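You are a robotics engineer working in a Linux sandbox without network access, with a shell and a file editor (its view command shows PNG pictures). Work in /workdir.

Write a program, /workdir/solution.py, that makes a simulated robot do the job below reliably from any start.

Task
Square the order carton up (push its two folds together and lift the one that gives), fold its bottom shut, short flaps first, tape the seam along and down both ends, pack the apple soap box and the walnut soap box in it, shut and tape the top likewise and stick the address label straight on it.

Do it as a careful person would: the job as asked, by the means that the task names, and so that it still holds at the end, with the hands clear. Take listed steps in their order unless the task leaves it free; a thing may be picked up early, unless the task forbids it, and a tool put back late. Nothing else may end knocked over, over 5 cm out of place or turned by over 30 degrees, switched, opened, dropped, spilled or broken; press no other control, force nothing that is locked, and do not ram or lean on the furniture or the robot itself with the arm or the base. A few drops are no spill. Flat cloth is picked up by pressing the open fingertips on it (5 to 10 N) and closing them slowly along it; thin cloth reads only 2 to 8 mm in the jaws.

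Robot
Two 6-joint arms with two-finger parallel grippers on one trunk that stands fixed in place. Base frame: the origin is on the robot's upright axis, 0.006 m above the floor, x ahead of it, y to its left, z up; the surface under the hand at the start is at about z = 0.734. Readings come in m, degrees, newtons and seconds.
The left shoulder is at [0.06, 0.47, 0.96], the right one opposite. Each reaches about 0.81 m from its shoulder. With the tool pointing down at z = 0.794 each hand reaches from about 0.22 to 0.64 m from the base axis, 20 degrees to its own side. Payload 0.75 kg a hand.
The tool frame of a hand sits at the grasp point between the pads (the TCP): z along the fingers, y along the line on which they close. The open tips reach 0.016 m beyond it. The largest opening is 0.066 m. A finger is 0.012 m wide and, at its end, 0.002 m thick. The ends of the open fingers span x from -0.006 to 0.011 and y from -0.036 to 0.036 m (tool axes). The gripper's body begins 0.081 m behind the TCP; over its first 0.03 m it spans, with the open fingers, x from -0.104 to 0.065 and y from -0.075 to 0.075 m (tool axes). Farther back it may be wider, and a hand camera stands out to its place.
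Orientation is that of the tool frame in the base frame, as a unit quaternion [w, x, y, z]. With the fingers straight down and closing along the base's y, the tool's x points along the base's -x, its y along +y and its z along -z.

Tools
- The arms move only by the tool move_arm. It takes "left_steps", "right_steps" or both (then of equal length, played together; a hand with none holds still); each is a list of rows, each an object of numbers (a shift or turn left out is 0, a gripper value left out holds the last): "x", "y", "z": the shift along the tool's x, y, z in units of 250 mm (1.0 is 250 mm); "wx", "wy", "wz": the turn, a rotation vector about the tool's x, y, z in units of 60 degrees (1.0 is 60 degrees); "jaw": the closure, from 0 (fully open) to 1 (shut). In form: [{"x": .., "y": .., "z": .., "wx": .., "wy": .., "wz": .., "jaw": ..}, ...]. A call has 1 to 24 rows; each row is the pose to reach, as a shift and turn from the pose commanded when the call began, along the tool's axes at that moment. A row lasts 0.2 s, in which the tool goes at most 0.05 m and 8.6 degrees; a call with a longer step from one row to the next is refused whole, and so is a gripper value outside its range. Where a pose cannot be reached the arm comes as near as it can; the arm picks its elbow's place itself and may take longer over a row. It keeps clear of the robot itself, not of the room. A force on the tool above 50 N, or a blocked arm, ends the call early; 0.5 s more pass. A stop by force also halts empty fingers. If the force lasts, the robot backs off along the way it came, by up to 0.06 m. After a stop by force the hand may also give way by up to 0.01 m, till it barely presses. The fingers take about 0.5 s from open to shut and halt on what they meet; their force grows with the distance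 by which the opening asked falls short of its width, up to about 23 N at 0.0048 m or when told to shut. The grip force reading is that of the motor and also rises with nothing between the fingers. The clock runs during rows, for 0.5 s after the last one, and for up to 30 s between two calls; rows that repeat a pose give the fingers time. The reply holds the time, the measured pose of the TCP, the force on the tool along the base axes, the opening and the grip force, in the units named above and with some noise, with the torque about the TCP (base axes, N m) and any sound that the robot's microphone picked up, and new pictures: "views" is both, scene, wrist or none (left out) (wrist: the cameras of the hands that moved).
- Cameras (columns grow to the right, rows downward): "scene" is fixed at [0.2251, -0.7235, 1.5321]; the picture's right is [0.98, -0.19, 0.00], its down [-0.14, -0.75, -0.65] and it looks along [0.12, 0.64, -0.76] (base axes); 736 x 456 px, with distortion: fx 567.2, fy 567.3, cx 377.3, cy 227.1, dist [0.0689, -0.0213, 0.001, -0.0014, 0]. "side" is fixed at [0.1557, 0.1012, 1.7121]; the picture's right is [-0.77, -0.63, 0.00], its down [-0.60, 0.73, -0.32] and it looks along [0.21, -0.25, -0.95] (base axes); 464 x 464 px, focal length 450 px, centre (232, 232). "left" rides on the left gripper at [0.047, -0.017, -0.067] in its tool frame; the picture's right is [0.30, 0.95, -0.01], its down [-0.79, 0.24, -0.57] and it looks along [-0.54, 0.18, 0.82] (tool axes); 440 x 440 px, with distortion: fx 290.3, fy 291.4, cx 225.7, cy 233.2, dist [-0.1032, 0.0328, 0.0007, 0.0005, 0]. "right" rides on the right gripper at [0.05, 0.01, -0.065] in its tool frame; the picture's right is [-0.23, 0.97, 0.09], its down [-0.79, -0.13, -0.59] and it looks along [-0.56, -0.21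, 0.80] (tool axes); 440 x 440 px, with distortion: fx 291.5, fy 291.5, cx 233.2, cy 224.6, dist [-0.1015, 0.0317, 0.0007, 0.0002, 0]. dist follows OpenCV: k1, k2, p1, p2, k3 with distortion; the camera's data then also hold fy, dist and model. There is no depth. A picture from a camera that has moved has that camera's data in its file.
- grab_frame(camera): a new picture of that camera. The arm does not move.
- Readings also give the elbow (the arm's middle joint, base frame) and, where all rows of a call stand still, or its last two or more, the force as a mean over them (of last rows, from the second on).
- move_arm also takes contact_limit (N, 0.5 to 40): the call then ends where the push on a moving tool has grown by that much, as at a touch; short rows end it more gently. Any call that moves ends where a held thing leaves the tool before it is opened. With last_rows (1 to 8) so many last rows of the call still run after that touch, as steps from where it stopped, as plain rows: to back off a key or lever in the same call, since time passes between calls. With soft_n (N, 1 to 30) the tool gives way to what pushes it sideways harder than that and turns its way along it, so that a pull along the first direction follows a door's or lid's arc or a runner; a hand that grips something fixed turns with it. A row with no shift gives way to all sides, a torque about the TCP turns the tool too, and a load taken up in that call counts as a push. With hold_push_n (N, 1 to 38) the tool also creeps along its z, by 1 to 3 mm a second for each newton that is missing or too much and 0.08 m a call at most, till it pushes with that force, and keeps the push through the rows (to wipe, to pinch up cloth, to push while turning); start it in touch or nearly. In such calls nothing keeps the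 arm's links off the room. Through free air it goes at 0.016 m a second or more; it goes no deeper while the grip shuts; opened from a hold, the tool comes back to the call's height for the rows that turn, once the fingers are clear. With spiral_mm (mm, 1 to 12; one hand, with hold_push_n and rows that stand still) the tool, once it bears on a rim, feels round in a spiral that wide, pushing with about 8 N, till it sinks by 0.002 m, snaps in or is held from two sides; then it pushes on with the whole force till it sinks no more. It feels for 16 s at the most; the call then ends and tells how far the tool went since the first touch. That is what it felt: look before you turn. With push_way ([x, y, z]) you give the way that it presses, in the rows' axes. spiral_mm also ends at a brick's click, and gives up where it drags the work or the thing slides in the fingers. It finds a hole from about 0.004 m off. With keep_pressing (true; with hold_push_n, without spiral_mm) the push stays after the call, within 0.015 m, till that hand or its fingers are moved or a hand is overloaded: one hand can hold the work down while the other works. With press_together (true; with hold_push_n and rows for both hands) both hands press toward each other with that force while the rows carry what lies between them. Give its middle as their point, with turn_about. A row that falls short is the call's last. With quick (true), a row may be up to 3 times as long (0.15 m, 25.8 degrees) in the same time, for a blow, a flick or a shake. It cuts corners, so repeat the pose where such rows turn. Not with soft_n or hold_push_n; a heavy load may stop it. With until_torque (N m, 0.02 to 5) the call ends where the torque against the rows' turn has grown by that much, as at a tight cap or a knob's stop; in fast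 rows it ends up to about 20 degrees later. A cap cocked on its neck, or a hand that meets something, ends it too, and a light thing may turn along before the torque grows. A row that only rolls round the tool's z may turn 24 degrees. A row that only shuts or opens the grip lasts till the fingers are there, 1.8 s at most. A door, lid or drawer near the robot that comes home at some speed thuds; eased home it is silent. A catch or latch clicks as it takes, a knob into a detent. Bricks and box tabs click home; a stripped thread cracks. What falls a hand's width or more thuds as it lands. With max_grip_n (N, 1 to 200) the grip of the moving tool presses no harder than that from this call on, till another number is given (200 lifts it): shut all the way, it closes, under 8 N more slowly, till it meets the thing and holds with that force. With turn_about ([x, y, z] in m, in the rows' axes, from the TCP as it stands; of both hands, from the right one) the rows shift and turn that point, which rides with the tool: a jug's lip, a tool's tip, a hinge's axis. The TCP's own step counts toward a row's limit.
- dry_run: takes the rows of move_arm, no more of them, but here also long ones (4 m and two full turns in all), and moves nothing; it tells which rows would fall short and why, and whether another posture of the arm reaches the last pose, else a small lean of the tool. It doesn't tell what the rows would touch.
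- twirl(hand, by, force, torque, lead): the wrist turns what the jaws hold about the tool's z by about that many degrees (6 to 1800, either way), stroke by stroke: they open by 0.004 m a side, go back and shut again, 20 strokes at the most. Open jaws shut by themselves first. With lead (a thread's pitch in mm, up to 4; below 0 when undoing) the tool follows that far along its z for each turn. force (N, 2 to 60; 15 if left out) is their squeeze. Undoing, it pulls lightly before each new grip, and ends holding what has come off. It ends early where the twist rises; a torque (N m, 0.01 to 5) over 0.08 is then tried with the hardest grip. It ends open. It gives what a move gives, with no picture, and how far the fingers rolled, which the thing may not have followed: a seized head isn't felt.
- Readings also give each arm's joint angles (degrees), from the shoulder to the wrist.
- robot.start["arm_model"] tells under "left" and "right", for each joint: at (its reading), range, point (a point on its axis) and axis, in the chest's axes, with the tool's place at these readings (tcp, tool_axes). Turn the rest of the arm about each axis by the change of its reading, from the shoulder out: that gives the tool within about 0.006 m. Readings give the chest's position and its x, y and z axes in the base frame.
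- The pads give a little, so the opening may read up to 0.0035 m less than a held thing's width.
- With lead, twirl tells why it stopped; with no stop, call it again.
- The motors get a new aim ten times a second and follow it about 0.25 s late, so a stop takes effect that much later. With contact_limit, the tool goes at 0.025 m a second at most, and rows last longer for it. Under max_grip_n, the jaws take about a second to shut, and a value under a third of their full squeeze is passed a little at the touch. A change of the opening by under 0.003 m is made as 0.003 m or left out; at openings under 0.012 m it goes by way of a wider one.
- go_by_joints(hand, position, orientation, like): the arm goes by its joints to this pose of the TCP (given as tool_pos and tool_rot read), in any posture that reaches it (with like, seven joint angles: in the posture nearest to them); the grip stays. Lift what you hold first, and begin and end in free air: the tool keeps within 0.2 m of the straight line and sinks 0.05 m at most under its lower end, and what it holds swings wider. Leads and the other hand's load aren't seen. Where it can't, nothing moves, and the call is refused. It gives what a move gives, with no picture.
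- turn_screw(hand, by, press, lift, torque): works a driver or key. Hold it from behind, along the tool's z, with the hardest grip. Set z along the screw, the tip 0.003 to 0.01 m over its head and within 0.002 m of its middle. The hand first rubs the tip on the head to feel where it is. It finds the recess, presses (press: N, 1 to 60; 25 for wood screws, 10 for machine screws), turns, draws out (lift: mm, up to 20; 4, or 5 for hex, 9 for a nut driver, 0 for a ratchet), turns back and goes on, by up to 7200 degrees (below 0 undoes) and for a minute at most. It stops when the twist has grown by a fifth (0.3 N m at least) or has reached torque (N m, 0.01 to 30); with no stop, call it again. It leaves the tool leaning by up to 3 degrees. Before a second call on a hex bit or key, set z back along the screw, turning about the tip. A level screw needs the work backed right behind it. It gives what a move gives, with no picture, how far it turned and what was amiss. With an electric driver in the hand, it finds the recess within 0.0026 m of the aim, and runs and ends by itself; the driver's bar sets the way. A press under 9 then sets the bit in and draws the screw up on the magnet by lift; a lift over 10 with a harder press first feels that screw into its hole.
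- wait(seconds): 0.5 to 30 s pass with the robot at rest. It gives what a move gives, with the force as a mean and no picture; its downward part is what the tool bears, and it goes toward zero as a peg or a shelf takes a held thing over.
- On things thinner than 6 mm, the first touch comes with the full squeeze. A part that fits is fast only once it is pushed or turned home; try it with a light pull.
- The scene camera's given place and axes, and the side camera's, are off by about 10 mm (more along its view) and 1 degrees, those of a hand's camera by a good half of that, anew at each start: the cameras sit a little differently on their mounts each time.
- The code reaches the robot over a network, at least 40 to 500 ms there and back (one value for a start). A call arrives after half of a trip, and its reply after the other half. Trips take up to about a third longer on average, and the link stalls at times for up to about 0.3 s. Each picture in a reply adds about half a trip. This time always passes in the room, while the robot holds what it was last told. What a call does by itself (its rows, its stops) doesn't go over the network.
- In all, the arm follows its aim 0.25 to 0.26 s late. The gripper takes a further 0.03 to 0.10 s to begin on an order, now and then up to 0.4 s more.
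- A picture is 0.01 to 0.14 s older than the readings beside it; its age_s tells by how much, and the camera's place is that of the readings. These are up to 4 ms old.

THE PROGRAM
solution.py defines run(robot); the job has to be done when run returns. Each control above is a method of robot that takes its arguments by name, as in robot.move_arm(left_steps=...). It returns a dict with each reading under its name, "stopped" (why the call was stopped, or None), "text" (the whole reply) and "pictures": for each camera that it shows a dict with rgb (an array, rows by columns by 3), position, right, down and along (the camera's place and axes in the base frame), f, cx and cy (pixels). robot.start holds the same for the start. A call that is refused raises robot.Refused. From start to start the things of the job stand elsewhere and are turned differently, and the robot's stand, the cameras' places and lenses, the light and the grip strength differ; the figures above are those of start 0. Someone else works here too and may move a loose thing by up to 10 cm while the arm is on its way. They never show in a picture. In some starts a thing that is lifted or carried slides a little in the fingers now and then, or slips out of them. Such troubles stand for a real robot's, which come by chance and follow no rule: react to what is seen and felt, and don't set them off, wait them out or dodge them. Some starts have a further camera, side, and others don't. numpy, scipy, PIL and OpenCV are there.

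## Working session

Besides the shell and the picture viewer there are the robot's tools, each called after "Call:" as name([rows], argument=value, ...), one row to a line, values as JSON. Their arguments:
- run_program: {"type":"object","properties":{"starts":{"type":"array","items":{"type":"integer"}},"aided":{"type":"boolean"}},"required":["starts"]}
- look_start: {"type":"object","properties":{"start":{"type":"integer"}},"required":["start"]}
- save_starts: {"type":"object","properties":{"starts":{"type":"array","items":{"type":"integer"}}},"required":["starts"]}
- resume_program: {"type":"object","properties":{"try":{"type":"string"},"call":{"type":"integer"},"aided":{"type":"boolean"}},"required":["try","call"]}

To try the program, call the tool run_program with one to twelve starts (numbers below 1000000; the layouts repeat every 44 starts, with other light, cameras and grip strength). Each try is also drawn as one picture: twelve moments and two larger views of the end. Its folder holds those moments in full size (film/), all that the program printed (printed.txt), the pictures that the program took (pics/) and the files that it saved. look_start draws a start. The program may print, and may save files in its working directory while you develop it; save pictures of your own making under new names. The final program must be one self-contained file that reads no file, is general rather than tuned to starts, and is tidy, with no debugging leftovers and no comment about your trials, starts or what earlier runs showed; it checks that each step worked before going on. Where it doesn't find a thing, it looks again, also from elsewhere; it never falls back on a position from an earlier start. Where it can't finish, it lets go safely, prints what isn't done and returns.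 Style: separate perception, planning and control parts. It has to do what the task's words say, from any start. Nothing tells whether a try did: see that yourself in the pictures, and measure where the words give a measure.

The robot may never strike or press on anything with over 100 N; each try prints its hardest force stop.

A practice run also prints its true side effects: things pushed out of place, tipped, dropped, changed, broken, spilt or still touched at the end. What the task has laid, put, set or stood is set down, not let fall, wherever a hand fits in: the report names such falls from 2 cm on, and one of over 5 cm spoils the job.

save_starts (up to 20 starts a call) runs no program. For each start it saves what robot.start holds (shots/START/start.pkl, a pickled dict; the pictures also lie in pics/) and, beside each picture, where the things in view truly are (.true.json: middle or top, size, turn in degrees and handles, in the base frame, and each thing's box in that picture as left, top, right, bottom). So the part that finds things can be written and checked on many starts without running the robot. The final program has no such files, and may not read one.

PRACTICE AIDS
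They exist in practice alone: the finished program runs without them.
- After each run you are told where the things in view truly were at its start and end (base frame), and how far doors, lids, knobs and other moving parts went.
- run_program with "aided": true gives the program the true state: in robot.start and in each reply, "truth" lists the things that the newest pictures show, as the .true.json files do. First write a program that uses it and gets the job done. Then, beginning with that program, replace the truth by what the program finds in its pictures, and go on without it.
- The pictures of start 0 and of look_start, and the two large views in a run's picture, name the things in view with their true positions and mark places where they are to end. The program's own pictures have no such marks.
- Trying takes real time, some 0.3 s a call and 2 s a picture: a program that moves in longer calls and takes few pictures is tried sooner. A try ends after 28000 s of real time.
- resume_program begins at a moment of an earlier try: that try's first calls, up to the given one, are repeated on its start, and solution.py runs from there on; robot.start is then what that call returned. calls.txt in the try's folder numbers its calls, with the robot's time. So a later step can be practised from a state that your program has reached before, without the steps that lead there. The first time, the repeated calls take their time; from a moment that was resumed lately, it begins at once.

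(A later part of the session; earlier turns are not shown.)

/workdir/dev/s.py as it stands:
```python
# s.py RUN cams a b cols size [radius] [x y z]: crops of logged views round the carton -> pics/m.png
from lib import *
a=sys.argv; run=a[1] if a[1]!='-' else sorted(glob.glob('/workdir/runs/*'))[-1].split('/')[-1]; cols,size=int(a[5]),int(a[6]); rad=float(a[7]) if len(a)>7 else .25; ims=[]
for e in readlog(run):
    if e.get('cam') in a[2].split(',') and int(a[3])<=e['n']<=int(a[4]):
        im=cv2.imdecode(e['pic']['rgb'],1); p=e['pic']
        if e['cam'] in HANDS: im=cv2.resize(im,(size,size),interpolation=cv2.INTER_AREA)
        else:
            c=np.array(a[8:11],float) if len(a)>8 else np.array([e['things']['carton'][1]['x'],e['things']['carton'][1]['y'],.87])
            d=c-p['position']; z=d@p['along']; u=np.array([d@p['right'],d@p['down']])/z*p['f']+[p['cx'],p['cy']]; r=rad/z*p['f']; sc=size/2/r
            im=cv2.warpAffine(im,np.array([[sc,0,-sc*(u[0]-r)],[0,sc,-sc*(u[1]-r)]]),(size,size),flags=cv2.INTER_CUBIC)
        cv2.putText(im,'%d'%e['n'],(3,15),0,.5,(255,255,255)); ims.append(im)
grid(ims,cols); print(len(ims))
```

```bash
cd /workdir && cat src/85_steps.py
```

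```text
class Job(Worker):
    """The steps of the job. Each looks, plans, acts and checks what came of it."""

    gun_home = held = None  # where the tape gun lay at first, and how it sits in the hand
    pinch = None  # how the fingers sit on the label
    raised = -0.001  # how much higher than its cut edge the flat carton is pushed
    nudged = False  # the feeder is pushed once at most, so that it stays about where it stood

    def steps(self):
        return [("find the things", self.survey),
                ("make room", self.make_room),
                ("square the carton up", self.square),
                ("stand it bottom up", self.stand_up),
                ("fold the bottom's short flaps", partial(self.fold, SHORT)),
                ("shut and tape the bottom", self.shut),
                ("turn the carton over", self.turn_over),
                ("pack the apple soap box", partial(self.pack, "apple", -1)),
                ("pack the walnut soap box", partial(self.pack, "walnut", 1)),
                ("fold the top's short flaps", partial(self.fold, SHORT)),
                ("shut and tape the top", self.shut),
                ("lay the label on the carton", self.lay_label),
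                ("press the label on", self.press_label),
                ("leave the tape gun as it lay", self.restore_gun)]

    def recover(self):
        """After a step has gone wrong: bring the hands clear, see anew how everything stands, and tidy up."""
        self.let_go()
        if self.planner.table_edge is not None:
            self.things["carton"] = with_flaps_found(self.track("carton"), SHORT + LONG, self.views)
            for name in set(self.things) - {"carton", "leaflet"}:
                if name in Soap.tints and self.things["carton"].below and self.packed(name):
                    del self.things[name]
                else:
                    with suppress(Trouble):  # it is looked for again when it is needed
                        self.track(name)
            self.tidy()

    def shift(self, name, plan):
        """Push, drag or carry a thing as planned."""
        self.park(*set(HANDS) - set(plan.hands))
        motion, hand = self.reach(f"move the {name}", name, plan.make, **only(plan.choice)), plan.hands[0]
        if name == "gun":
            self.gun_home = self.gun_home or self.things["gun"]
        self.arms.play(motion, 0)
        self.arms.true_up(plan.hands)
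        if plan.make is moving:
            self.take_hold(hand, name)
        self.arms.play(motion, 1)
        ST(*plan.hands)  #D
        if plan.make is moving:
            self.arms.release(hand, motion.keys[-1].gap[0])
        else:
            self.arms.catch_up(plan.hands)
            ST(*plan.hands)  #D
        self.arms.play(motion, 2)
        self.track_after(name, motion)

    def tidy(self, *motions):
        """Put the loose things where they are to hand, and out of the way of the work and of these motions."""
        zones = [self.planner.swept(motion) for motion in motions]
        for _ in range(8):
            name, plan = next(((name, plan) for name, plan in tidying_plans(self.planner, zones) if plan), (None, None))
            if not plan:
                break
            self.shift(name, plan)
        D("astray", [name for name in LOOSE if name in self.things and not well_placed(self.planner, name, self.things[name], zones, 0.01)].__repr__())  #D
        self.park(*HANDS)

    def nudge_feeder(self):
        plan = not self.nudged and nudging_plan(self.planner, self.things["feeder"])
        if plan:
            self.nudged = True
            self.shift("feeder", plan)

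    def make_room(self):
        for _ in range(6):
            motions = squaring_plan(self.planner.without(*LOOSE), self.things["carton"])
            D("plan", [m.cost for m in motions], motions[-1].keys[0].work.T[0, :2, 3], azimuth(motions[-1].keys[0].work.T[0, :3, 0]))  #D
            self.tidy(*motions)
            if not self.planner.best(motions[:1], ("carton", *HANDS)):  # something could not be put out of the way
                motions = squaring_plan(self.planner, self.things["carton"])
            if motions[0].make is squaring:
                return self.nudge_feeder()
            self.shift("carton", motions[0])
        raise Trouble("the flat carton doesn't get to where it can be squared up")

    def square(self):
        for _ in range(6):
            carton = self.things["carton"]
            if carton.corner > 66:
                return
            flat = carton.corner < 10
            if flat and not self.planner.best_on("carton", carton, **SQUARING):
                self.make_room()
            motion = self.reach("square the carton up", "carton", raised=[self.raised if flat else -0.005], **SQUARING)
            self.arms.play(motion, 0)
            self.arms.true_up(HANDS, 0.0008)
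            self.arms.play(motion, 1)
            wider = self.arms.spread()
            D("-- wider", wider); ST(); self.look(); TR()  #D
            if flat and not -0.009 < wider < 0.013:  # the pad has slid over the carton, or has lifted all of it
                self.raised = max(self.raised + (0.001 if wider > 0 else -0.0015), -0.005)
                if wider > 0:
                    self.arms.play(motion, 1, back=True)
                outward = np.outer([-0.02, 0.02], carton.T[:3, 0])
                self.arms.play(self.arms.here(HANDS).to(force=0, rows=3).by(outward, step=0.007).by(0.05 * UP))
                self.track("carton", *HANDS, corner=10)
                continue
            self.arms.play(motion, 2)
            self.arms.wait(6)
            D("-- over"); ST(); self.look(); TR()  #D
            self.arms.play(motion, 3)
            self.track_after("carton", motion, corner=80)
            TR(); CK("sq%d" % _)  #D
        raise Trouble("the carton doesn't stay open")

    def turn_carton(self, station, after, way):
        goal = station.find(self.planner, self.things["carton"], after, way)
        motion = self.reach("turn the carton", "carton", goal=[goal], **way)
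        for phase in range(4):
            self.arms.play(motion, phase)
            D("  spread", self.arms.spread())  #D
            if self.arms.spread() < -0.02:
                raise Trouble("the carton is not between the hands")
        self.arms.play(motion, 4)
        self.things["carton"] = goal
        self.track("carton", *HANDS)

    def bring(self, station):
        for _ in range(4):
            carton = self.things["carton"]
            if station.cost(self.planner, carton) < np.inf:
                return
            if carton.flaps[list(SHORT)].min() < 45:  # there is no room for the hands above the ends
                self.turn_carton(station, carton, CARRYING)
                continue
            goal = station.find(self.planner, carton, carton, SLIDING)
            self.shift("carton", self.planner.best_on("carton", carton, goal=[goal], **SLIDING))
            D("slid", goal.place[:2], goal.yaw, "err", (self.things["carton"].place - goal.place)[:2] * 1e3, self.things["carton"].yaw - goal.yaw)  #D
        raise Trouble("the carton doesn't get to where it is needed")

    def stand_up(self):
        if isinstance(self.things["carton"], LyingCarton):
            for _ in range(3):
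                carton = self.things["carton"]
                plan = not can_stand_up(self.planner, carton) and shoving_plan(self.planner, carton)
                if not plan:
                    break
                self.shift("carton", plan)
            self.turn_carton(FOLDING_STATION, carton.erect(), STANDING_UP)

    def turn_over(self):
        if not self.things["carton"].below:
            self.bring(FLIPPING_STATION)
            self.turn_carton(PACKING_STATION, flipped(self.things["carton"]), dict(LIFTING, turn=(180, -180)))

    def hard_enough(self, motion):
        """A folding motion that has begun, with as much force as the creases turn out to need."""
        hard, choice = 1.0, motion.choice
        while self.arms.spread(2) > 0.006 + 0.002 * len(choice["flaps"]):
            hard += 0.3
            if hard > 2:
                self.arms.play(motion, 0, 1, back=True)
                raise Trouble("a flap doesn't give")
            motion = folding(self.things["carton"], hard=hard, **choice)
            self.arms.play(motion.end_of(1))
            D("  harder", hard, self.arms.spread(2))  #D
        return motion

    def come_loose(self, motion):
        """A fingertip can catch in a flap and lift the carton; pressing that flap far in again levers it out."""
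        for _ in range(2):
            if self.in_place("carton", *HANDS):
                return
            D("! come loose")  #D
            self.arms.play(motion, 3, back=True)
            self.arms.play(motion.end_of(2))
            self.arms.play(motion, 3)

    def fold(self, flaps):
        """Fold the short flaps in together, or the long ones in turn."""
        station, rest, enough = (FOLDING_STATION, 90, 81) if flaps == SHORT else (SHUTTING_STATION, 54, 42)
        for _ in range(6):
            standing = tuple(flap for flap in flaps if self.things["carton"].flaps[flap] < enough)[:1 + (flaps == SHORT)]
            if not standing:
                return
            self.bring(station)
            motion = self.reach("fold the flaps", "carton", **FOLDING[standing])
            self.arms.play(motion, 0)
            self.arms.true_up(HANDS)
            self.arms.play(motion, 1)
            ST(); self.look(); TR(); D("  spread", self.arms.spread())  #D
            motion = self.hard_enough(motion)
            self.arms.play(motion, 2)
            self.arms.wait(4)
            ST(); self.look(); TR()  #D
            self.arms.play(motion, 3)
            self.things["carton"] = self.things["carton"].folded(standing, rest)
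            if standing == SHORT:
                self.come_loose(motion)
            self.things["carton"] = with_flaps_found(self.track("carton", *HANDS), flaps, self.views)
            D("flaps", self.things["carton"].flaps); TR()  #D
        raise Trouble("the flaps don't stay folded")

    def measure_gun(self):
        """The left hand looks how the tape gun sits in the right one."""
        held, ahead = self.held.changed(tool=self.arms.pose("right")), seam_of(self.things["carton"])[1]
        for _ in range(3):
            views = [self.look_at("left", apply(held.T, Gun.roll), (0.25, 0.34), 0.15,
                                  unit(-ahead - 0.75 * held.T[:3, 2] - 0.7 * UP))] + self.look()
            found = max((refine(other, views, (9, 6, 4, 2, 1.3, 1), y=0.005, aside=0.003)
                         for other in turned(held.moved((0, 0), 14), 21, 7)),
                        key=lambda other: evidence(other, views))
            D("held", found.x, found.y, found.yaw, found.aside, [np.round(agreement(found, [v]), 2) for v in views], resemblance(found, views)); DRAW("held", views, found)  #D
            if "red tape gun" in PX.fresh: D("  true middle", (apply(inverse(found.T), PX.truth["red tape gun"]["centre"]) * 1e3 - 29 * UP).round())  #D
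            if convincing(found, views):
                self.held = found.changed(tool=np.eye(4), x=found.x - 0.003)  # it creeps out of the fingers a little
                self.arms.load["right"] = self.held.solids()
                return
        raise Trouble("the tape gun doesn't sit right in the hand")

    def stroke(self, *without):
        strokes = alternatives(carton=[self.things["carton"]], held=[self.held], pull=[1.2], **TAPING)
        return self.planner.choose("tape the seam", strokes, ["carton", *without], margin=0)

    def restore_gun(self):
        for _ in range(3):
            gun = self.things["gun"]
            if np.linalg.norm(gun.place - self.gun_home.place) < 0.032 and abs(wrap(gun.yaw - self.gun_home.yaw)) < 20:
                return self.park("right")
            plan = moving_plan(self.planner, "gun", close_to(self.gun_home))
            if plan:
                self.shift("gun", plan)
        raise Trouble("the tape gun doesn't get back to its place")

    def stick(self, stroke):
        """Begin the taping stroke, and again with more force, till the tape is heard to unwind."""
        for firm in (5.5, 6.3, 7.0):
            stroke.choice["firm"], self.arms.heard = firm, ""
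            motion = taping(**stroke.choice)
            self.arms.start(motion)
            self.arms.play(motion, 0)
            if "rip" in self.arms.heard:
                return
        raise Trouble("the tape doesn't stick")

    def roll(self, stroke, *phases):
        """Play phases of the taping stroke. Where the roller falls behind, give it more room at an edge, or else pull harder."""
        for phase in phases:
            self.arms.heard, caught = "", False
            for attempt in range(5):
                motion = taping(**stroke.choice)
                keys = [key for key in motion.keys if key.phase == phase]
                self.arms.play(motion if not attempt or phase == 4 and caught else motion.end_of(phase), phase)
                before, wanted, now = (apply(T @ inverse(self.held.grip), Gun.roller)
                                       for T in (keys[-2].T[0], keys[-1].T[0], self.arms.pose("right")))
                behind = (wanted - now) @ unit(wanted - before)
                top, a = seam_of(self.things["carton"]); D("  roller", phase, (np.array([a, UP, np.cross(UP, a)]) @ (now - top) * 1e3).round(), "behind", behind, "pull", stroke.choice["pull"])  #D
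                if behind < 0.005:
                    break
                caught = behind > {1: 0.008, 2: np.inf, 3: 0.008, 4: 0.03}[phase]
                self.held.x -= 0.004 * caught
                stroke.choice["pull"] += 0.3 if caught else min(100 * behind, 1.5)
            else:
                raise Trouble("the tape gun's roller doesn't get on")
            at_first, snapped, _ = self.arms.heard.partition("snap")
            if "rip" not in at_first or snapped and phase in (2, 3):
                raise Trouble("the tape doesn't run off in one piece")

    def tape(self):
        """With the gun at the far end, the left hand shuts the flaps; it makes way when the tape holds them."""
        self.approach(self.stroke())
        self.arms.true_up(["right"])
        self.measure_gun()
        astride = self.reach("hold the flaps down", "carton", **HOLDING_ASTRIDE)
        self.arms.play(astride, 0)
        self.things["carton"] = self.things["carton"].folded()
        carton = self.track("carton", "left")
        stroke = self.stroke("left")
        beside = self.planner.keeping_clear(self.planner.swept(stroke, work=False))
        aside = beside.choose("hold the carton", alternatives(carton=[carton], **HOLDING_ASIDE), ["carton", "right"], margin=0)
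        self.stick(stroke)
        self.roll(stroke, 1, 2)
        self.look("left"); TR()  #D
        self.arms.play(astride, 1)
        self.approach(aside)
        self.arms.true_up(["left"])
        self.arms.play(aside, 0)
        self.roll(stroke, 3, 4)
        self.things["carton"] = carton.folded().changed(strips=carton.strips + 1)
        self.arms.play(stroke, 5)
        self.arms.play(stroke, 6)
        self.arms.play(aside, 1)

    def sees_tape(self, hand):
        """The hand looks, from up to three places, whether the tape runs down the end wall on its side."""
        carton = self.things["carton"]
        wall = carton.walls()[wall_for(hand, carton, SHORT)]
        seen = any(shows_tape(wall, self.look_at(hand, apply(wall, 0.02 * UP), (0.16, 0.3), 0.25, unit(wall[:3, 1] - 0.8 * UP)))
                   for _ in range(3))
        self.park(hand)
        return seen

    def is_taped(self):
        """Where the pictures leave a doubt, it takes a second strip that is heard to run off in one piece."""
        strips = self.things["carton"].strips
        return strips > 1 or strips and all(map(self.sees_tape, HANDS))

    def shut(self):
        while not self.is_taped():
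            self.fold(LONG)
            self.bring(TAPING_STATION)
            self.park("left")
            CK("long%d" % STEP[0])  #D
            self.take("gun", **TAKING_GUN)
            _, gun, grip = self.carried["right"]
            self.gun_home, self.held = self.gun_home or gun, HeldGun(np.degrees(np.arcsin(grip[0, 2])))
            self.tape()
            self.let_go()
            self.track("gun")

    def packed(self, name):
        """Look into the carton from above: does this soap box lie in it?"""
        carton = self.things["carton"]
        return lies_in(carton, Soap.tints[name], self.look_at("left", carton.place, (0.3, 0.36), 0.04))

    def pack(self, name, slot):
        if name not in self.things:
            return
        self.bring(PACKING_STATION)
        self.park("right")
        self.take(name, **TAKING_SOAP)
        self.look("left")  #D
        motion = self.reach("reach into the carton", "carton", hand=["left"], slot=[slot], **PACKING)
        self.arms.play(motion, 0)
        ST("left"); self.look("left"); TR()  #D
        soap = self.carried.pop("left")[1]
        self.arms.release("left")
        self.arms.play(motion, 1)
        if not self.packed(name):
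            self.things[name] = soap
            raise Trouble(f"the {name} soap box is not in the carton")

    def take_label(self):
        self.track("carton")
        self.bring(LABEL_STATION)
        self.park("right")
        motion = self.reach("take the label", "feeder", **TAKING_LABEL)
        self.arms.play(motion, 0)
        self.arms.true_up(["left"])
        self.arms.grip("left")
        self.arms.play(motion, 1)
        self.pinch = label_grip(motion.choice["swing"], motion.choice["roll"])
        self.arms.carry("left", Label.local_solids.at(inverse(self.pinch) @ about(0 * X, X, -SAG) @ pose(Label.length / 2 * Y)), 0)

    def measure_label(self, bend):
        """The right hand looks how the label sits in the left one, which holds it at this slope."""
        tool = self.arms.pose("left")
        T = self.arms.load["left"].at(tool).T[0]
        expected = Label(*T[:2, 3], azimuth(T[:3, 0]), T[2, 3]).changed(slope=bend + SAG)
        variants = [variant.changed(droop=droop) for variant in turned(expected, 24, 4) for droop in spread(8, 8)]
        for _ in range(3):
            views = [self.look_at("right", T[:3, 3], (0.2, 0.3), 0.15, unit(-T[:3, 2] - UP))] + self.look()
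            label = locate(variants, views, (0.02, 0.02), 0.005, table=0.005, slope=6, droop=6)
            CMP("label", label, views)  #D
            if resemblance(label, views) > 0.4:
                self.pinch = inverse(label.changed(droop=0).T @ pose(-Label.length / 2 * Y, rotation(X, label.slope - bend))) @ tool
                return
        self.arms.release("left")
        raise Trouble("the label is not in the hand")

    def lay_label(self):
        """The right hand holds the label's far end down while the left fingers come off its glue."""
        if self.arms.free("left"):
            self.take_label()
        choice = self.reach("lay the label on the carton", "carton", grip=[self.pinch], **LAYING_LABEL).choice
        self.measure_label(choice["bend"])
        carton = self.track("carton", "right")
        motion = laying_label(carton, **dict(choice, grip=self.pinch))
        self.arms.start(motion)
        self.arms.play(motion, 0)
        spots = [(0.045 * choice["way"], 0.04), (0.025 * choice["way"], 0.04)]
        presses = alternatives(carton=[carton], hand=["right"], spots=[spots], **PRESSING)
        press = self.planner.choose("hold the label down", presses, ["carton"])
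        self.approach(press)
        self.arms.play(press, 0)
        self.arms.carry("left", Boxes(), 0)
        self.arms.play(motion, 1)
        self.arms.play(press, 1)

    def press_label(self):
        self.park("left")
        spots = [(way * along, gap) for way, gap in ((1, 0.018), (-1, 0.052)) for along in spread(0.048, 0.016)]
        self.arms.play(self.reach("press the label on", "carton", hand=["right"], spots=[spots], **PRESSING))
        top, ahead = seam_of(self.things["carton"])
        self.look_at("right", top, (0.24, 0.3), 0.1)
        carton = self.track("carton", "right")
        label = follow(Label(*top[:2], carton.yaw + 90, top[2]), self.views, wide=0)
        CMP("label", label, self.views)  #D
        self.park("right")
        if not convincing(label, self.views) or abs(wrap(label.yaw - carton.yaw, 90)) > 6:
            raise Trouble("the label doesn't lie straight on the carton")
```

```bash
cd /workdir && ls runs/126_start2220 | head -30; ls runs/126_start2220 | wc -l; cat dev/s.sh; cut -c1-260 runs/126_start2220/dbg.txt | sed -n 1,40p
```

```text
calls.txt
ck_1.pkl
ck_10.pkl
ck_11.pkl
ck_12.pkl
ck_13.pkl
ck_14.pkl
ck_1r1.pkl
ck_2.pkl
ck_3.pkl
ck_4.pkl
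ck_5.pkl
ck_6.pkl
ck_7.pkl
ck_8.pkl
ck_8r1.pkl
ck_8r2.pkl
ck_8r3.pkl
ck_8r4.pkl
ck_9.pkl
ck_long10.pkl
ck_long5.pkl
ck_sq0.pkl
d046_carton.jpg
d058_apple.jpg
d058_feeder.jpg
d058_gun.jpg
d058_leaflet.jpg
d058_walnut.jpg
d070_leaflet.jpg
191
#!/bin/bash
cd /workdir/dev && python s.py "$@"
0 0s ===== 0 find the things
46 109s   see carton {'x': 0.268, 'y': -0.206, 'yaw': -90.1, 'table': 0.742} agr [(0.71, 70), (0.9, 158), (0.94, 90), (0.86, 143), (0.9, 132), (0.81, 136), (0.85, 155), (0.95, 70), (0.92, 75), (0.72, 172), (0.92, 53), (0.8, 163), (0.81, 109), (0.81, 169), (0.9
46 109s casts [-0.153 -0.378  5.259] {'right': array([-0.023,  0.032,  0.092], dtype=float32), 'left': array([ 0.01 , -0.054,  0.063], dtype=float32), 'side': array([ 0.013,  0.022, -0.155], dtype=float32)}
58 145s   see leaflet {'x': 0.698, 'y': -0.344, 'yaw': -99.5, 'table': 0.742} agr [(0.39, 114), (0.53, 112), (0.0, 0), (0.13, 2), (0.26, 32)] res 0.70
58 145s   see feeder {'x': 0.549, 'y': 0.071, 'yaw': -111.6, 'table': 0.742} agr [(0.28, 74), (0.79, 129), (0.71, 64), (0.78, 92), (0.0, 0)] res 1.00 err [-1.  1. -1.] -0.6
58 145s   see gun {'x': 0.376, 'y': -0.551, 'yaw': -25.9, 'table': 0.742} agr [(0.18, 173), (0.73, 180), (0.0, 0), (0.0, 0), (0.6, 165)] res 0.75 err [-3.  2. -0.] -0.9
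58 145s   see apple {'x': 0.339, 'y': 0.049, 'yaw': -88.6, 'table': 0.742} agr [(0.0, 0), (0.79, 68), (0.73, 96), (0.76, 68), (0.0, 0)] res 0.75 err [-0.  1. -0.] -0.6
58 145s   see walnut {'x': 0.264, 'y': 0.155, 'yaw': -78.6, 'table': 0.742} agr [(0.0, 0), (0.74, 52), (0.78, 96), (0.75, 83), (0.0, 0)] res 0.69 err [-0.  1. -0.] -0.6
70 190s   see leaflet {'x': 0.691, 'y': -0.346, 'yaw': -96.8, 'table': 0.742} agr [(0.1, 113), (0.6, 111), (0.0, 0), (0.88, 2), (0.88, 34), (0.0, 0), (0.84, 19), (0.95, 40)] res 0.59
70 190s edge [ 0.998  0.155 -0.07   0.   ]
70 190s CK 1
70 190s ===== 1 make room
70 190s plan [np.float64(1.6434390621012942), np.float64(2.044162362195439), np.float64(2.393559987422338)] [ 0.36  -0.143] -87.0
70 190s move the walnut {'hand': 'left', 'side': -1, 'lean': -25, 'height': 0.008, 'tilt': -10, 'turn': 0, 'along': 0} 2.155
74 207s   see walnut {'x': 0.265, 'y': 0.155, 'yaw': -78.6, 'table': 0.739} agr [(0.0, 0), (0.92, 3), (0.89, 52)] res 0.77 err [ 1.  1. -3.] -0.6
74 207s moved! apple
74 207s   see apple {'x': 0.353, 'y': 0.062, 'yaw': 0.7, 'table': 0.739} agr [(0.0, 0), (0.0, 0), (0.77, 41)] res 0.67 err [14. 14. -3.] 88.7
74 207s move the walnut {'hand': 'left', 'side': -1, 'lean': -25, 'height': 0.008, 'tilt': -10, 'turn': 0, 'along': 0} 1.775
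78 211s   see walnut {'x': 0.265, 'y': 0.155, 'yaw': -78.7, 'table': 0.739} agr [(0.0, 0), (0.92, 3), (0.91, 52)] res 0.76 err [ 1.  1. -3.] -0.7
84 224s    l [0.327 0.304 0.768] err [ 3. -0.  1.] 0deg F [1.0, -0.8, 1.6] gap 0.056
89 227s   see walnut {'x': 0.323, 'y': 0.31, 'yaw': -78.2, 'table': 0.739} agr [(0.0, 0), (0.68, 3), (0.94, 52)] res 0.81 err [ 1.  1. -3.] -0.2
89 227s move the apple {'hand': 'left', 'side': 1, 'lean': 0, 'height': 0.008, 'tilt': 0, 'turn': 0, 'along': 0} 0.961
93 234s   see apple {'x': 0.354, 'y': 0.063, 'yaw': 1.5, 'table': 0.739} agr [(0.0, 0), (0.0, 0), (0.55, 68)] res 0.50 err [15. 15. -3.] 89.5
100 243s ! stopped in row 1 (left hand): the force on the tool passed its limit at 50 N (the readings are from after the stop); the commanded pose is now the measured one 
100 244s TROUBLE Trouble('stopped in row 1 (left hand): the force on the tool passed its limit at 50 N (the readings are from after the stop); the commanded pose is now the measured one') ['make_room', 'tidy', 'shift', 'true_up', 'follow', 'send']
102 244s   >>  
108 255s   see carton {'x': 0.269, 'y': -0.206, 'yaw': -90.6, 'table': 0.739} agr [(0.68, 68), (0.9, 158)] res 1.00
110 255s   see feeder {'x': 0.548, 'y': 0.07, 'yaw': -111.9, 'table': 0.739} agr [(0.4, 88), (0.78, 131)] res 1.00 err [-2.  0. -3.] -0.9
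112 255s   see walnut {'x': 0.323, 'y': 0.31, 'yaw': -78.6, 'table': 0.739} agr [(0.0, 0), (0.73, 78)] res 0.90 err [ 1.  1. -3.] -0.6
114 255s   see gun {'x': 0.373, 'y': -0.548, 'yaw': -25.3, 'table': 0.739} agr [(0.39, 172), (0.7, 180)] res 1.00 err [-6.  5. -3.] -0.3
116 255s   see apple {'x': 0.36, 'y': 0.054, 'yaw': 2.2, 'table': 0.739} agr [(0.0, 0), (0.37, 62)] res 0.31 err [15. 14. -3.] -88.8
116 255s   see apple {'x': 0.345, 'y': 0.04, 'yaw': 90.5, 'table': 0.739} agr [(0.0, 0), (0.78, 68)] res 0.92 err [ 0. -0. -3.] -0.5
116 255s move the apple {'hand': 'left', 'side': -1, 'lean': 0, 'height': 0.008, 'tilt': 0, 'turn': 0, 'along': 0} 1.434
120 268s   see apple {'x': 0.346, 'y': 0.04, 'yaw': 90.8, 'table': 0.739} agr [(0.0, 0), (0.0, 0), (0.93, 68)] res 0.75 err [ 1.  0. -3.] -0.2
128 284s    l [0.441 0.309 0.771] err [ 1. -1.  3.] 1deg F [-0.3, -0.3, 11.6] gap 0.054
133 287s   see apple {'x': 0.441, 'y': 0.308, 'yaw': 90.5, 'table': 0.739} agr [(0.43, 41), (0.72, 21), (0.94, 68)] res 0.68 err [ 1.  0. -3.] -0.5
135 295s move the gun {'hand': 'right', 'side': -1, 'lean': 0, 'tilt': 0, 'height': 0.002} 0.622
139 297s   see gun {'x': 0.375, 'y': -0.551, 'yaw': -25.5, 'table': 0.739} agr [(0.27, 110), (0.72, 128), (0.81, 87)] res 0.99 err [-4.  2. -3.] -0.5
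144 309s    r [ 0.385 -0.582  0.773] err [ 4. -0.  2.] 1deg F [-4.0, 1.1, 1.8] gap 0.022
149 313s   see gun {'x': 0.438, 'y': -0.589, 'yaw': -26.1, 'table': 0.739} agr [(0.31, 104), (0.74, 124), (0.74, 89)] res 0.99 err [-2.  1. -3.] -0.1
```

```bash
cd /workdir && cat src/30_vision.py
```

```text
# ======================================================================================
# Perception: pictures, and fitting the outlines of known things to their edges
# ======================================================================================

DIRECTIONS = 12  # edges are sorted into so many directions
SLOPE = 4000  # slopes of the tone are kept as whole numbers, so many times their value


class Outline:
    """Points on the edges of a thing, with the edge's direction and the normals of the two faces that meet there."""

    def __init__(self, points, along, faces):
        self.points = np.asarray(points, float)
        self.along = np.broadcast_to(along, self.points.shape)
        self.faces = np.broadcast_to(faces, (len(self.points), 2, 3))

    @classmethod
    def line(cls, a, b, count, faces=(UP, UP)):
        a, b = np.asarray(a, float), np.asarray(b, float)
        return cls(a + np.outer((np.arange(count) + 0.5) / count, b - a), unit(b - a), faces)

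    @classmethod
    def circle(cls, centre, radius, count, start=0, stop=360):
        turns = spin(2, np.radians(start + (stop - start) * (np.arange(count) + 0.5) / count))
        return cls(centre + radius * turns[..., 0], turns[..., 1], (UP, UP))

    @classmethod
    def polygon(cls, corners, spacing, face=UP):
        corners = np.asarray(corners, float)
        return cls.joined([cls.line(a, b, int(np.linalg.norm(b - a) / spacing + 0.53), (face, face))
                           for a, b in zip(corners, np.roll(corners, -1, 0))])

    @classmethod
    def box(cls, half, spacing):
        lines, E = [], np.eye(3)
        for i, j, k in ((0, 1, 2), (1, 2, 0), (2, 0, 1)):
            for s, t in ((1, 1), (1, -1), (-1, 1), (-1, -1)):
                middle = (s * E[j] + t * E[k]) * half
                lines.append(cls.line(middle - E[i] * half, middle + E[i] * half, int(2 * half[i] / spacing), (s * E[j], t * E[k])))
        return cls.joined(lines)

    @classmethod
    def joined(cls, parts):
        return cls(*(np.concatenate([getattr(p, name) for p in parts]) for name in ("points", "along", "faces")))

    def at(self, T):
        return Outline(apply(T, self.points), self.along @ T[:3, :3].T, self.faces @ T[:3, :3].T)

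    def __getitem__(self, which):
        return Outline(self.points[which], self.along[which], self.faces[which])


def hidden(points, eye, solids):
    """Which points lie behind one of the boxes."""
    R, centre = solids.T[:, :3, :3], solids.T[:, None, :3, 3]
    start, ray = (eye - centre) @ R, (points - eye) @ R + 1e-12
    half = np.maximum(solids.half[:, None] - 0.0004, 1e-4) * np.sign(ray)
    enter, leave = ((-half - start) / ray).max(2), ((half - start) / ray).min(2)
    return ((enter < leave) & (enter < 1) & (leave > 0)).any(0)


class View:
    """An undistorted picture with its camera. T is where the camera truly is, as far as known."""

    cast = 0.0  # how this camera's hues differ from those of the others

    def __init__(self, name, picture, joints, gaps):
        self.name, self.picture, self.joints, self.gaps = name, picture, joints, gaps
        self.focal = np.array([picture["f"], picture.get("fy", picture["f"])], float)
        self.centre = np.array([picture["cx"], picture["cy"]], float)
        R = Rotation.from_matrix(np.column_stack([picture["right"], picture["down"], picture["along"]])).as_matrix()
        self.given = self.T = pose(picture["position"], R)
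        rgb = np.ascontiguousarray(picture["rgb"], np.uint8)
        self.size = np.array(rgb.shape[1::-1])
        K = np.array([[self.focal[0], 0, self.centre[0]], [0, self.focal[1], self.centre[1]], [0, 0, 1]])
        source = cv2.initUndistortRectifyMap(K, np.asarray(picture.get("dist", np.zeros(5)), float), None, K,
                                             rgb.shape[1::-1], cv2.CV_32FC2)[0]
        self.rgb = cv2.remap(rgb, source, None, cv2.INTER_CUBIC, borderMode=cv2.BORDER_REPLICATE)
        self.inside = ndimage.binary_erosion(((source >= 0) & (source <= self.size - 1)).all(2), iterations=3)
        self.clear = self.inside
        self.slopes = [cv2.Scharr(self.tone, -1, dx, 1 - dx, scale=SLOPE / 32).round().astype(np.int16) for dx in (1, 0)]
        self._tints = {}

    @property
    def tone(self):
        return np.log(cv2.GaussianBlur(self.rgb.astype(np.float32), (0, 0), 0.7) + 30)

    @property
    def hues(self):
        """For each pixel log(green / red), log(blue / green) and log(green)."""
        red, green, blue = np.log(cv2.GaussianBlur(self.rgb.astype(np.float32), (0, 0), 1) + 15).transpose(2, 0, 1)
        return np.stack([green - red, blue - green, green], -1)

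    @property
    def eye(self):
        return self.T[:3, 3]

    def pixels(self, seen):
        return self.centre + self.focal * seen[..., :2] / np.maximum(seen[..., 2:], 1e-4)

    def project(self, points):
        return self.pixels((points - self.eye) @ self.T[:3, :3])

    def index(self, pixels):
        whole = np.clip(pixels + 0.5, 0, self.size - 1).astype(int)
        return whole[..., 1], whole[..., 0]

    def cover(self, hulls):
        """Leave out the parts of the picture that these convex bodies (given by their corners) fill."""
        covered = np.zeros(self.inside.shape, np.uint8)
        for corners in (hulls - self.eye) @ self.T[:3, :3]:
            front, behind = corners[corners[:, 2] > 0.01], corners[corners[:, 2] <= 0.01]
            cuts = [a + (b - a) * (a[2] - 0.01) / (a[2] - b[2]) for a in front for b in behind]
            if len(front):
                cv2.fillConvexPoly(covered, cv2.convexHull(self.pixels(np.vstack([front, *cuts])).astype(np.int32)), 1)
        self.clear = self.inside & (covered == 0)

    def past(self, solids, target):
        """This view, less the parts that those of the boxes fill which are nearer than the target."""
        other = copy.copy(self)
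        other.inside, other.distances = self.clear, self.distances
        other.cover(solids.corners()[np.linalg.norm(solids.T[:, :3, 3] - self.eye, axis=1) < np.linalg.norm(target - self.eye)])
        return other

    def sees(self, outline, solids):
        sight = unit(self.eye - outline.points)
        facing = ((outline.faces * sight[:, None]).sum(2) > 0.08).any(1)
        return facing & ~hidden(outline.points, self.eye, solids) & (abs((sight * outline.along).sum(1)) < 0.95)

    def normals(self, outline):
        """Where an outline's points are in the picture, and the directions across it."""
        at = self.project(outline.points)
        return at, unit(self.project(outline.points + 1e-4 * outline.along) - at + 1e-12) @ [[0, 1], [-1, 0]]

    @lru_cache(8)
    def distances(self):
        """For faint and for strong edges of each direction: how many eighths of a pixel each pixel is from one."""
        dx, dy = np.array(self.slopes, np.float32)
        angle = 0.5 * np.arctan2(2 * cv2.blur((dx * dy).sum(2), (3, 3)), cv2.blur((dx * dx - dy * dy).sum(2), (3, 3)))
        grain = np.median(np.hypot(dx, dy).max(2))
        distances = np.empty((2, DIRECTIONS) + angle.shape, np.uint8)
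        for k, least in enumerate((max(0.018 * SLOPE, 2.5 * grain), max(0.05 * SLOPE, 5 * grain))):
            edges = cv2.Canny(*self.slopes, float(0.75 * least), float(1.25 * least), L2gradient=True) > 0
            for d in range(DIRECTIONS):
                alike = edges & (abs(np.sin(angle - d * np.pi / DIRECTIONS)) < 0.27)
                distances[k, d] = np.minimum(8 * cv2.distanceTransform((~alike).astype(np.uint8), cv2.DIST_L2, 3) + 0.5, 255)
        return distances

    def support(self, at, normals, reach):
        """How well an edge within reach (pixels) bears out each point, from 0 to 1, and whether it is in sight."""
        rows, columns = self.index(at)
        direction = np.round(np.arctan2(normals[..., 1], normals[..., 0]) * DIRECTIONS / np.pi).astype(int) % DIRECTIONS
        off = self.distances()[:, direction, rows, columns].astype(np.float32) / (8 * reach)
        clear = self.clear[rows, columns]
        return np.maximum(1 - off * off, 0).mean(0) * clear, clear

    def likeness(self, points, tint):
        """How well the colour at each point fits the tint (a range for each hue), from 0 to 1, and whether it is in sight."""
        if tint not in self._tints:
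            ranges = (np.transpose(tint) + self.cast).T.tolist()
            beyond = [np.maximum(low - hue, hue - high) for hue, (low, high) in zip(self.hues.transpose(2, 0, 1), ranges)]
            self._tints[tint] = np.clip(0.8 - np.max(beyond, 0) / 0.12, 0, 1).astype(np.float16)
        at = self.index(self.project(points))
        return self._tints[tint][at] * self.clear[at], self.clear[at]

    def sample(self, image, at):
        values = cv2.remap(image, np.clip(at, -9, 9999).reshape(len(at), -1, 2).astype(np.float32), None, cv2.INTER_LINEAR)
        return values.reshape(at.shape[:-1] + image.shape[2:])

    def match(self, at, normals, reach):
        """For each point, the likeliest edge on its normal: where it is, and a weight."""
        offsets = np.arange(-np.ceil(2 * reach) - 1, np.ceil(2 * reach) + 2)
        probe = at[:, None] + offsets[:, None] * normals[:, None]
        aside = normals[:, None, ::-1] * [1.2, -1.2]
        dx, dy = (sum(self.sample(slope, probe + k * aside) / (3 * SLOPE) for k in (-1, 0, 1)) for slope in self.slopes)
        nx, ny = normals.T[:, :, None, None]
        across = np.sqrt(((dx * nx + dy * ny) ** 2).mean(2))
        strength = np.maximum(across - 1.5 * np.sqrt(((dx * ny - dy * nx) ** 2).mean(2)), 0)[:, 1:-1]
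        before, here, after = across[:, :-2], across[:, 1:-1], across[:, 2:]
        place = offsets[1:-1] + 0.5 * (after - before) / np.maximum(2 * here - before - after, 1e-6)
        weight = (here >= before) * (here > after) * strength ** 2 / (strength ** 2 + 0.03 ** 2)
        best = np.arange(len(at)), (weight * np.exp(-0.5 * (place / reach) ** 2)).argmax(1)
        found = at + np.clip(place[best], -99, 99)[:, None] * normals
        return found, weight[best] * self.clear[self.index(at)] * ~claimed(at, normals, found)


def claimed(at, normals, found):
    """Which found edges lie clearly nearer to another, parallel line of the outline than to the one that sought them."""
    tangents = normals[:, ::-1] * [1, -1]
    across = abs(found @ normals.T - (at * normals).sum(1))
    along = abs(found @ tangents.T - (at * tangents).sum(1))
    return ((abs(normals @ normals.T) > 0.98) & (along < 7) & (across < np.diag(across)[:, None] - 0.6)).any(1)


def settle(arrange, x, views, reaches, steady=0.25):
    """Fit parameters to the edges in the views, by Gauss-Newton steps with fresh matches and a narrowing search.

    x is scaled so that its prior is a unit normal distribution. arrange(x) gives an outline, the boxes that may hide
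    it and the pose of each view's camera. Each camera may besides be turned a little, by about steady degrees.
    """
    turns = np.zeros((len(views), 3))

    def seen(x):
        outline, solids, cameras = arrange(x)
        return outline, solids, np.array(cameras) @ pose(R=Rotation.from_rotvec(np.radians(steady) * turns).as_matrix())

    for reach in reaches:
        outline, solids, cameras = seen(x)
        nudged = [seen(x + nudge) for nudge in 1e-4 * np.eye(len(x))]
        normal, gradient = np.eye(len(x) + turns.size), np.concatenate([x, turns.ravel()])
        for k, view in enumerate(views):
            view.T = cameras[k]
            shown = np.nonzero(view.sees(outline, solids) & view.clear[view.index(view.project(outline.points))])[0]
            if not len(shown):
                continue
            at, normals = view.normals(outline[shown])
            found, weight = view.match(at, normals, reach)
            local = (outline.points[shown] - view.eye) @ view.T[:3, :3]
            moved = [(o.points[shown] - T[k, :3, 3]) @ T[k, :3, :3] for o, _, T in nudged]
            moved += [local - 1e-4 * np.radians(steady) * np.cross(axis, local) for axis in np.eye(3)]
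            J = ((view.pixels(np.array(moved)) - at) * normals).sum(2) / 1e-4
            miss = ((at - found) * normals).sum(1)
            weight = weight / (1 + (miss / (0.8 * reach)) ** 2) ** 2
            columns = np.r_[:len(x), len(x) + 3 * k:len(x) + 3 * k + 3]
            normal[np.ix_(columns, columns)] += (J * weight) @ J.T
            gradient[columns] += J @ (weight * miss)
        step = np.linalg.solve(normal, gradient)
        x, turns = x - step[:len(x)], turns - step[len(x):].reshape(-1, 3)
    for view, camera in zip(views, arrange(x)[2]):
        view.T = camera
    return x
```

```bash
cd /workdir && ls runs/126_start2220/*.jpg | sed 's/.*\///' | tr '\n' ' '; python - <<'EOF'
import cv2,numpy as np
ims=[cv2.imread('/workdir/runs/126_start2220/'+n) for n in ('d074_apple.jpg','d741_carton.jpg','d798_carton.jpg')]
for i in ims: print(i.shape)
W=max(i.shape[1] for i in ims)
out=np.vstack([np.pad(i,((0,0),(0,W-i.shape[1]),(0,0))) for i in ims])
cv2.imwrite('/workdir/pics/m.png',out)
EOF
```

```text
d046_carton.jpg d058_apple.jpg d058_feeder.jpg d058_gun.jpg d058_leaflet.jpg d058_walnut.jpg d070_leaflet.jpg d074_apple.jpg d074_walnut.jpg d078_walnut.jpg d089_walnut.jpg d093_apple.jpg d1003_carton.jpg d1006_carton.jpg d1012_carton.jpg d1018_carton.jpg d1024_carton.jpg d1044_carton.jpg d1050_carton.jpg d1052_feeder.jpg d1057_walnut.jpg d1059_gun.jpg d1066_walnut.jpg d1077_carton.jpg d1080_carton.jpg d1086_carton.jpg d108_carton.jpg d1092_carton.jpg d1095_carton.jpg d1101_carton.jpg d1107_carton.jpg d110_feeder.jpg d1113_carton.jpg d112_walnut.jpg d1133_carton.jpg d1142_carton.jpg d114_gun.jpg d116_apple.jpg d1180_carton.jpg d1189_carton.jpg d1195_carton.jpg d1203_carton.jpg d120_apple.jpg d1220_carton.jpg d1229_carton.jpg d1235_carton.jpg d1255_carton.jpg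 d1261_carton.jpg d1281_carton.jpg d1289_carton.jpg d1294_gun.jpg d1309_held.jpg d1313_carton.jpg d1320_carton.jpg d1329_carton.jpg d133_apple.jpg d1366_gun.jpg d1378_carton.jpg d1382_feeder.jpg d1392_carton.jpg d139_gun.jpg d1400_label.jpg d1403_carton.jpg d1419_carton.jpg d1436_carton.jpg d1436_label.jpg d1442_gun.jpg d1454_gun.jpg d149_gun.jpg d155_gun.jpg d169_gun.jpg d178_carton.jpg d195_carton.jpg d206_carton.jpg d229_carton.jpg d235_carton.jpg d249_carton.jpg d255_carton.jpg d290_carton.jpg d298_carton.jpg d304_carton.jpg d310_carton.jpg d331_carton.jpg d339_carton.jpg d347_carton.jpg d356_carton.jpg d363_carton.jpg d373_carton.jpg d379_carton.jpg d387_carton.jpg d396_carton.jpg d404_carton.jpg d412_carton.jpg d422_carton.jpg d442_carton.jpg d449_carton.jpg d458_carton.jpg d481_carton.jpg d487_carton.jpg d493_carton.jpg d513_carton.jpg d519_gun.jpg d538_held.jpg d542_carton.jpg d548_carton.jpg d552_carton.jpg d558_carton.jpg d567_carton.jpg d602_gun.jpg d616_carton.jpg d624_carton.jpg d643_carton.jpg d651_carton.jpg d658_carton.jpg d673_carton.jpg d679_apple.jpg d693_carton.jpg d699_carton.jpg d702_carton.jpg d719_walnut.jpg d735_carton.jpg d741_carton.jpg d747_carton.jpg d753_carton.jpg d756_carton.jpg d762_carton.jpg d768_carton.jpg d774_carton.jpg d792_carton.jpg d798_carton.jpg d800_feeder.jpg d805_walnut.jpg d807_gun.jpg d814_walnut.jpg d829_carton.jpg d835_carton.jpg d838_carton.jpg d841_carton.jpg d847_carton.jpg d853_carton.jpg d859_carton.jpg d880_carton.jpg d886_carton.jpg d888_feeder.jpg d893_walnut.jpg d895_gun.jpg d902_walnut.jpg d916_carton.jpg d922_carton.jpg d925_carton.jpg d928_carton.jpg d934_carton.jpg d940_carton.jpg d946_carton.jpg d966_carton.jpg d972_carton.jpg d974_feeder.jpg d978_walnut.jpg d984_walnut.jpg d986_gun.jpg d990_walnut.jpg (500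, 1500, 3)
(500, 1500, 3)
(500, 1500, 3)
```

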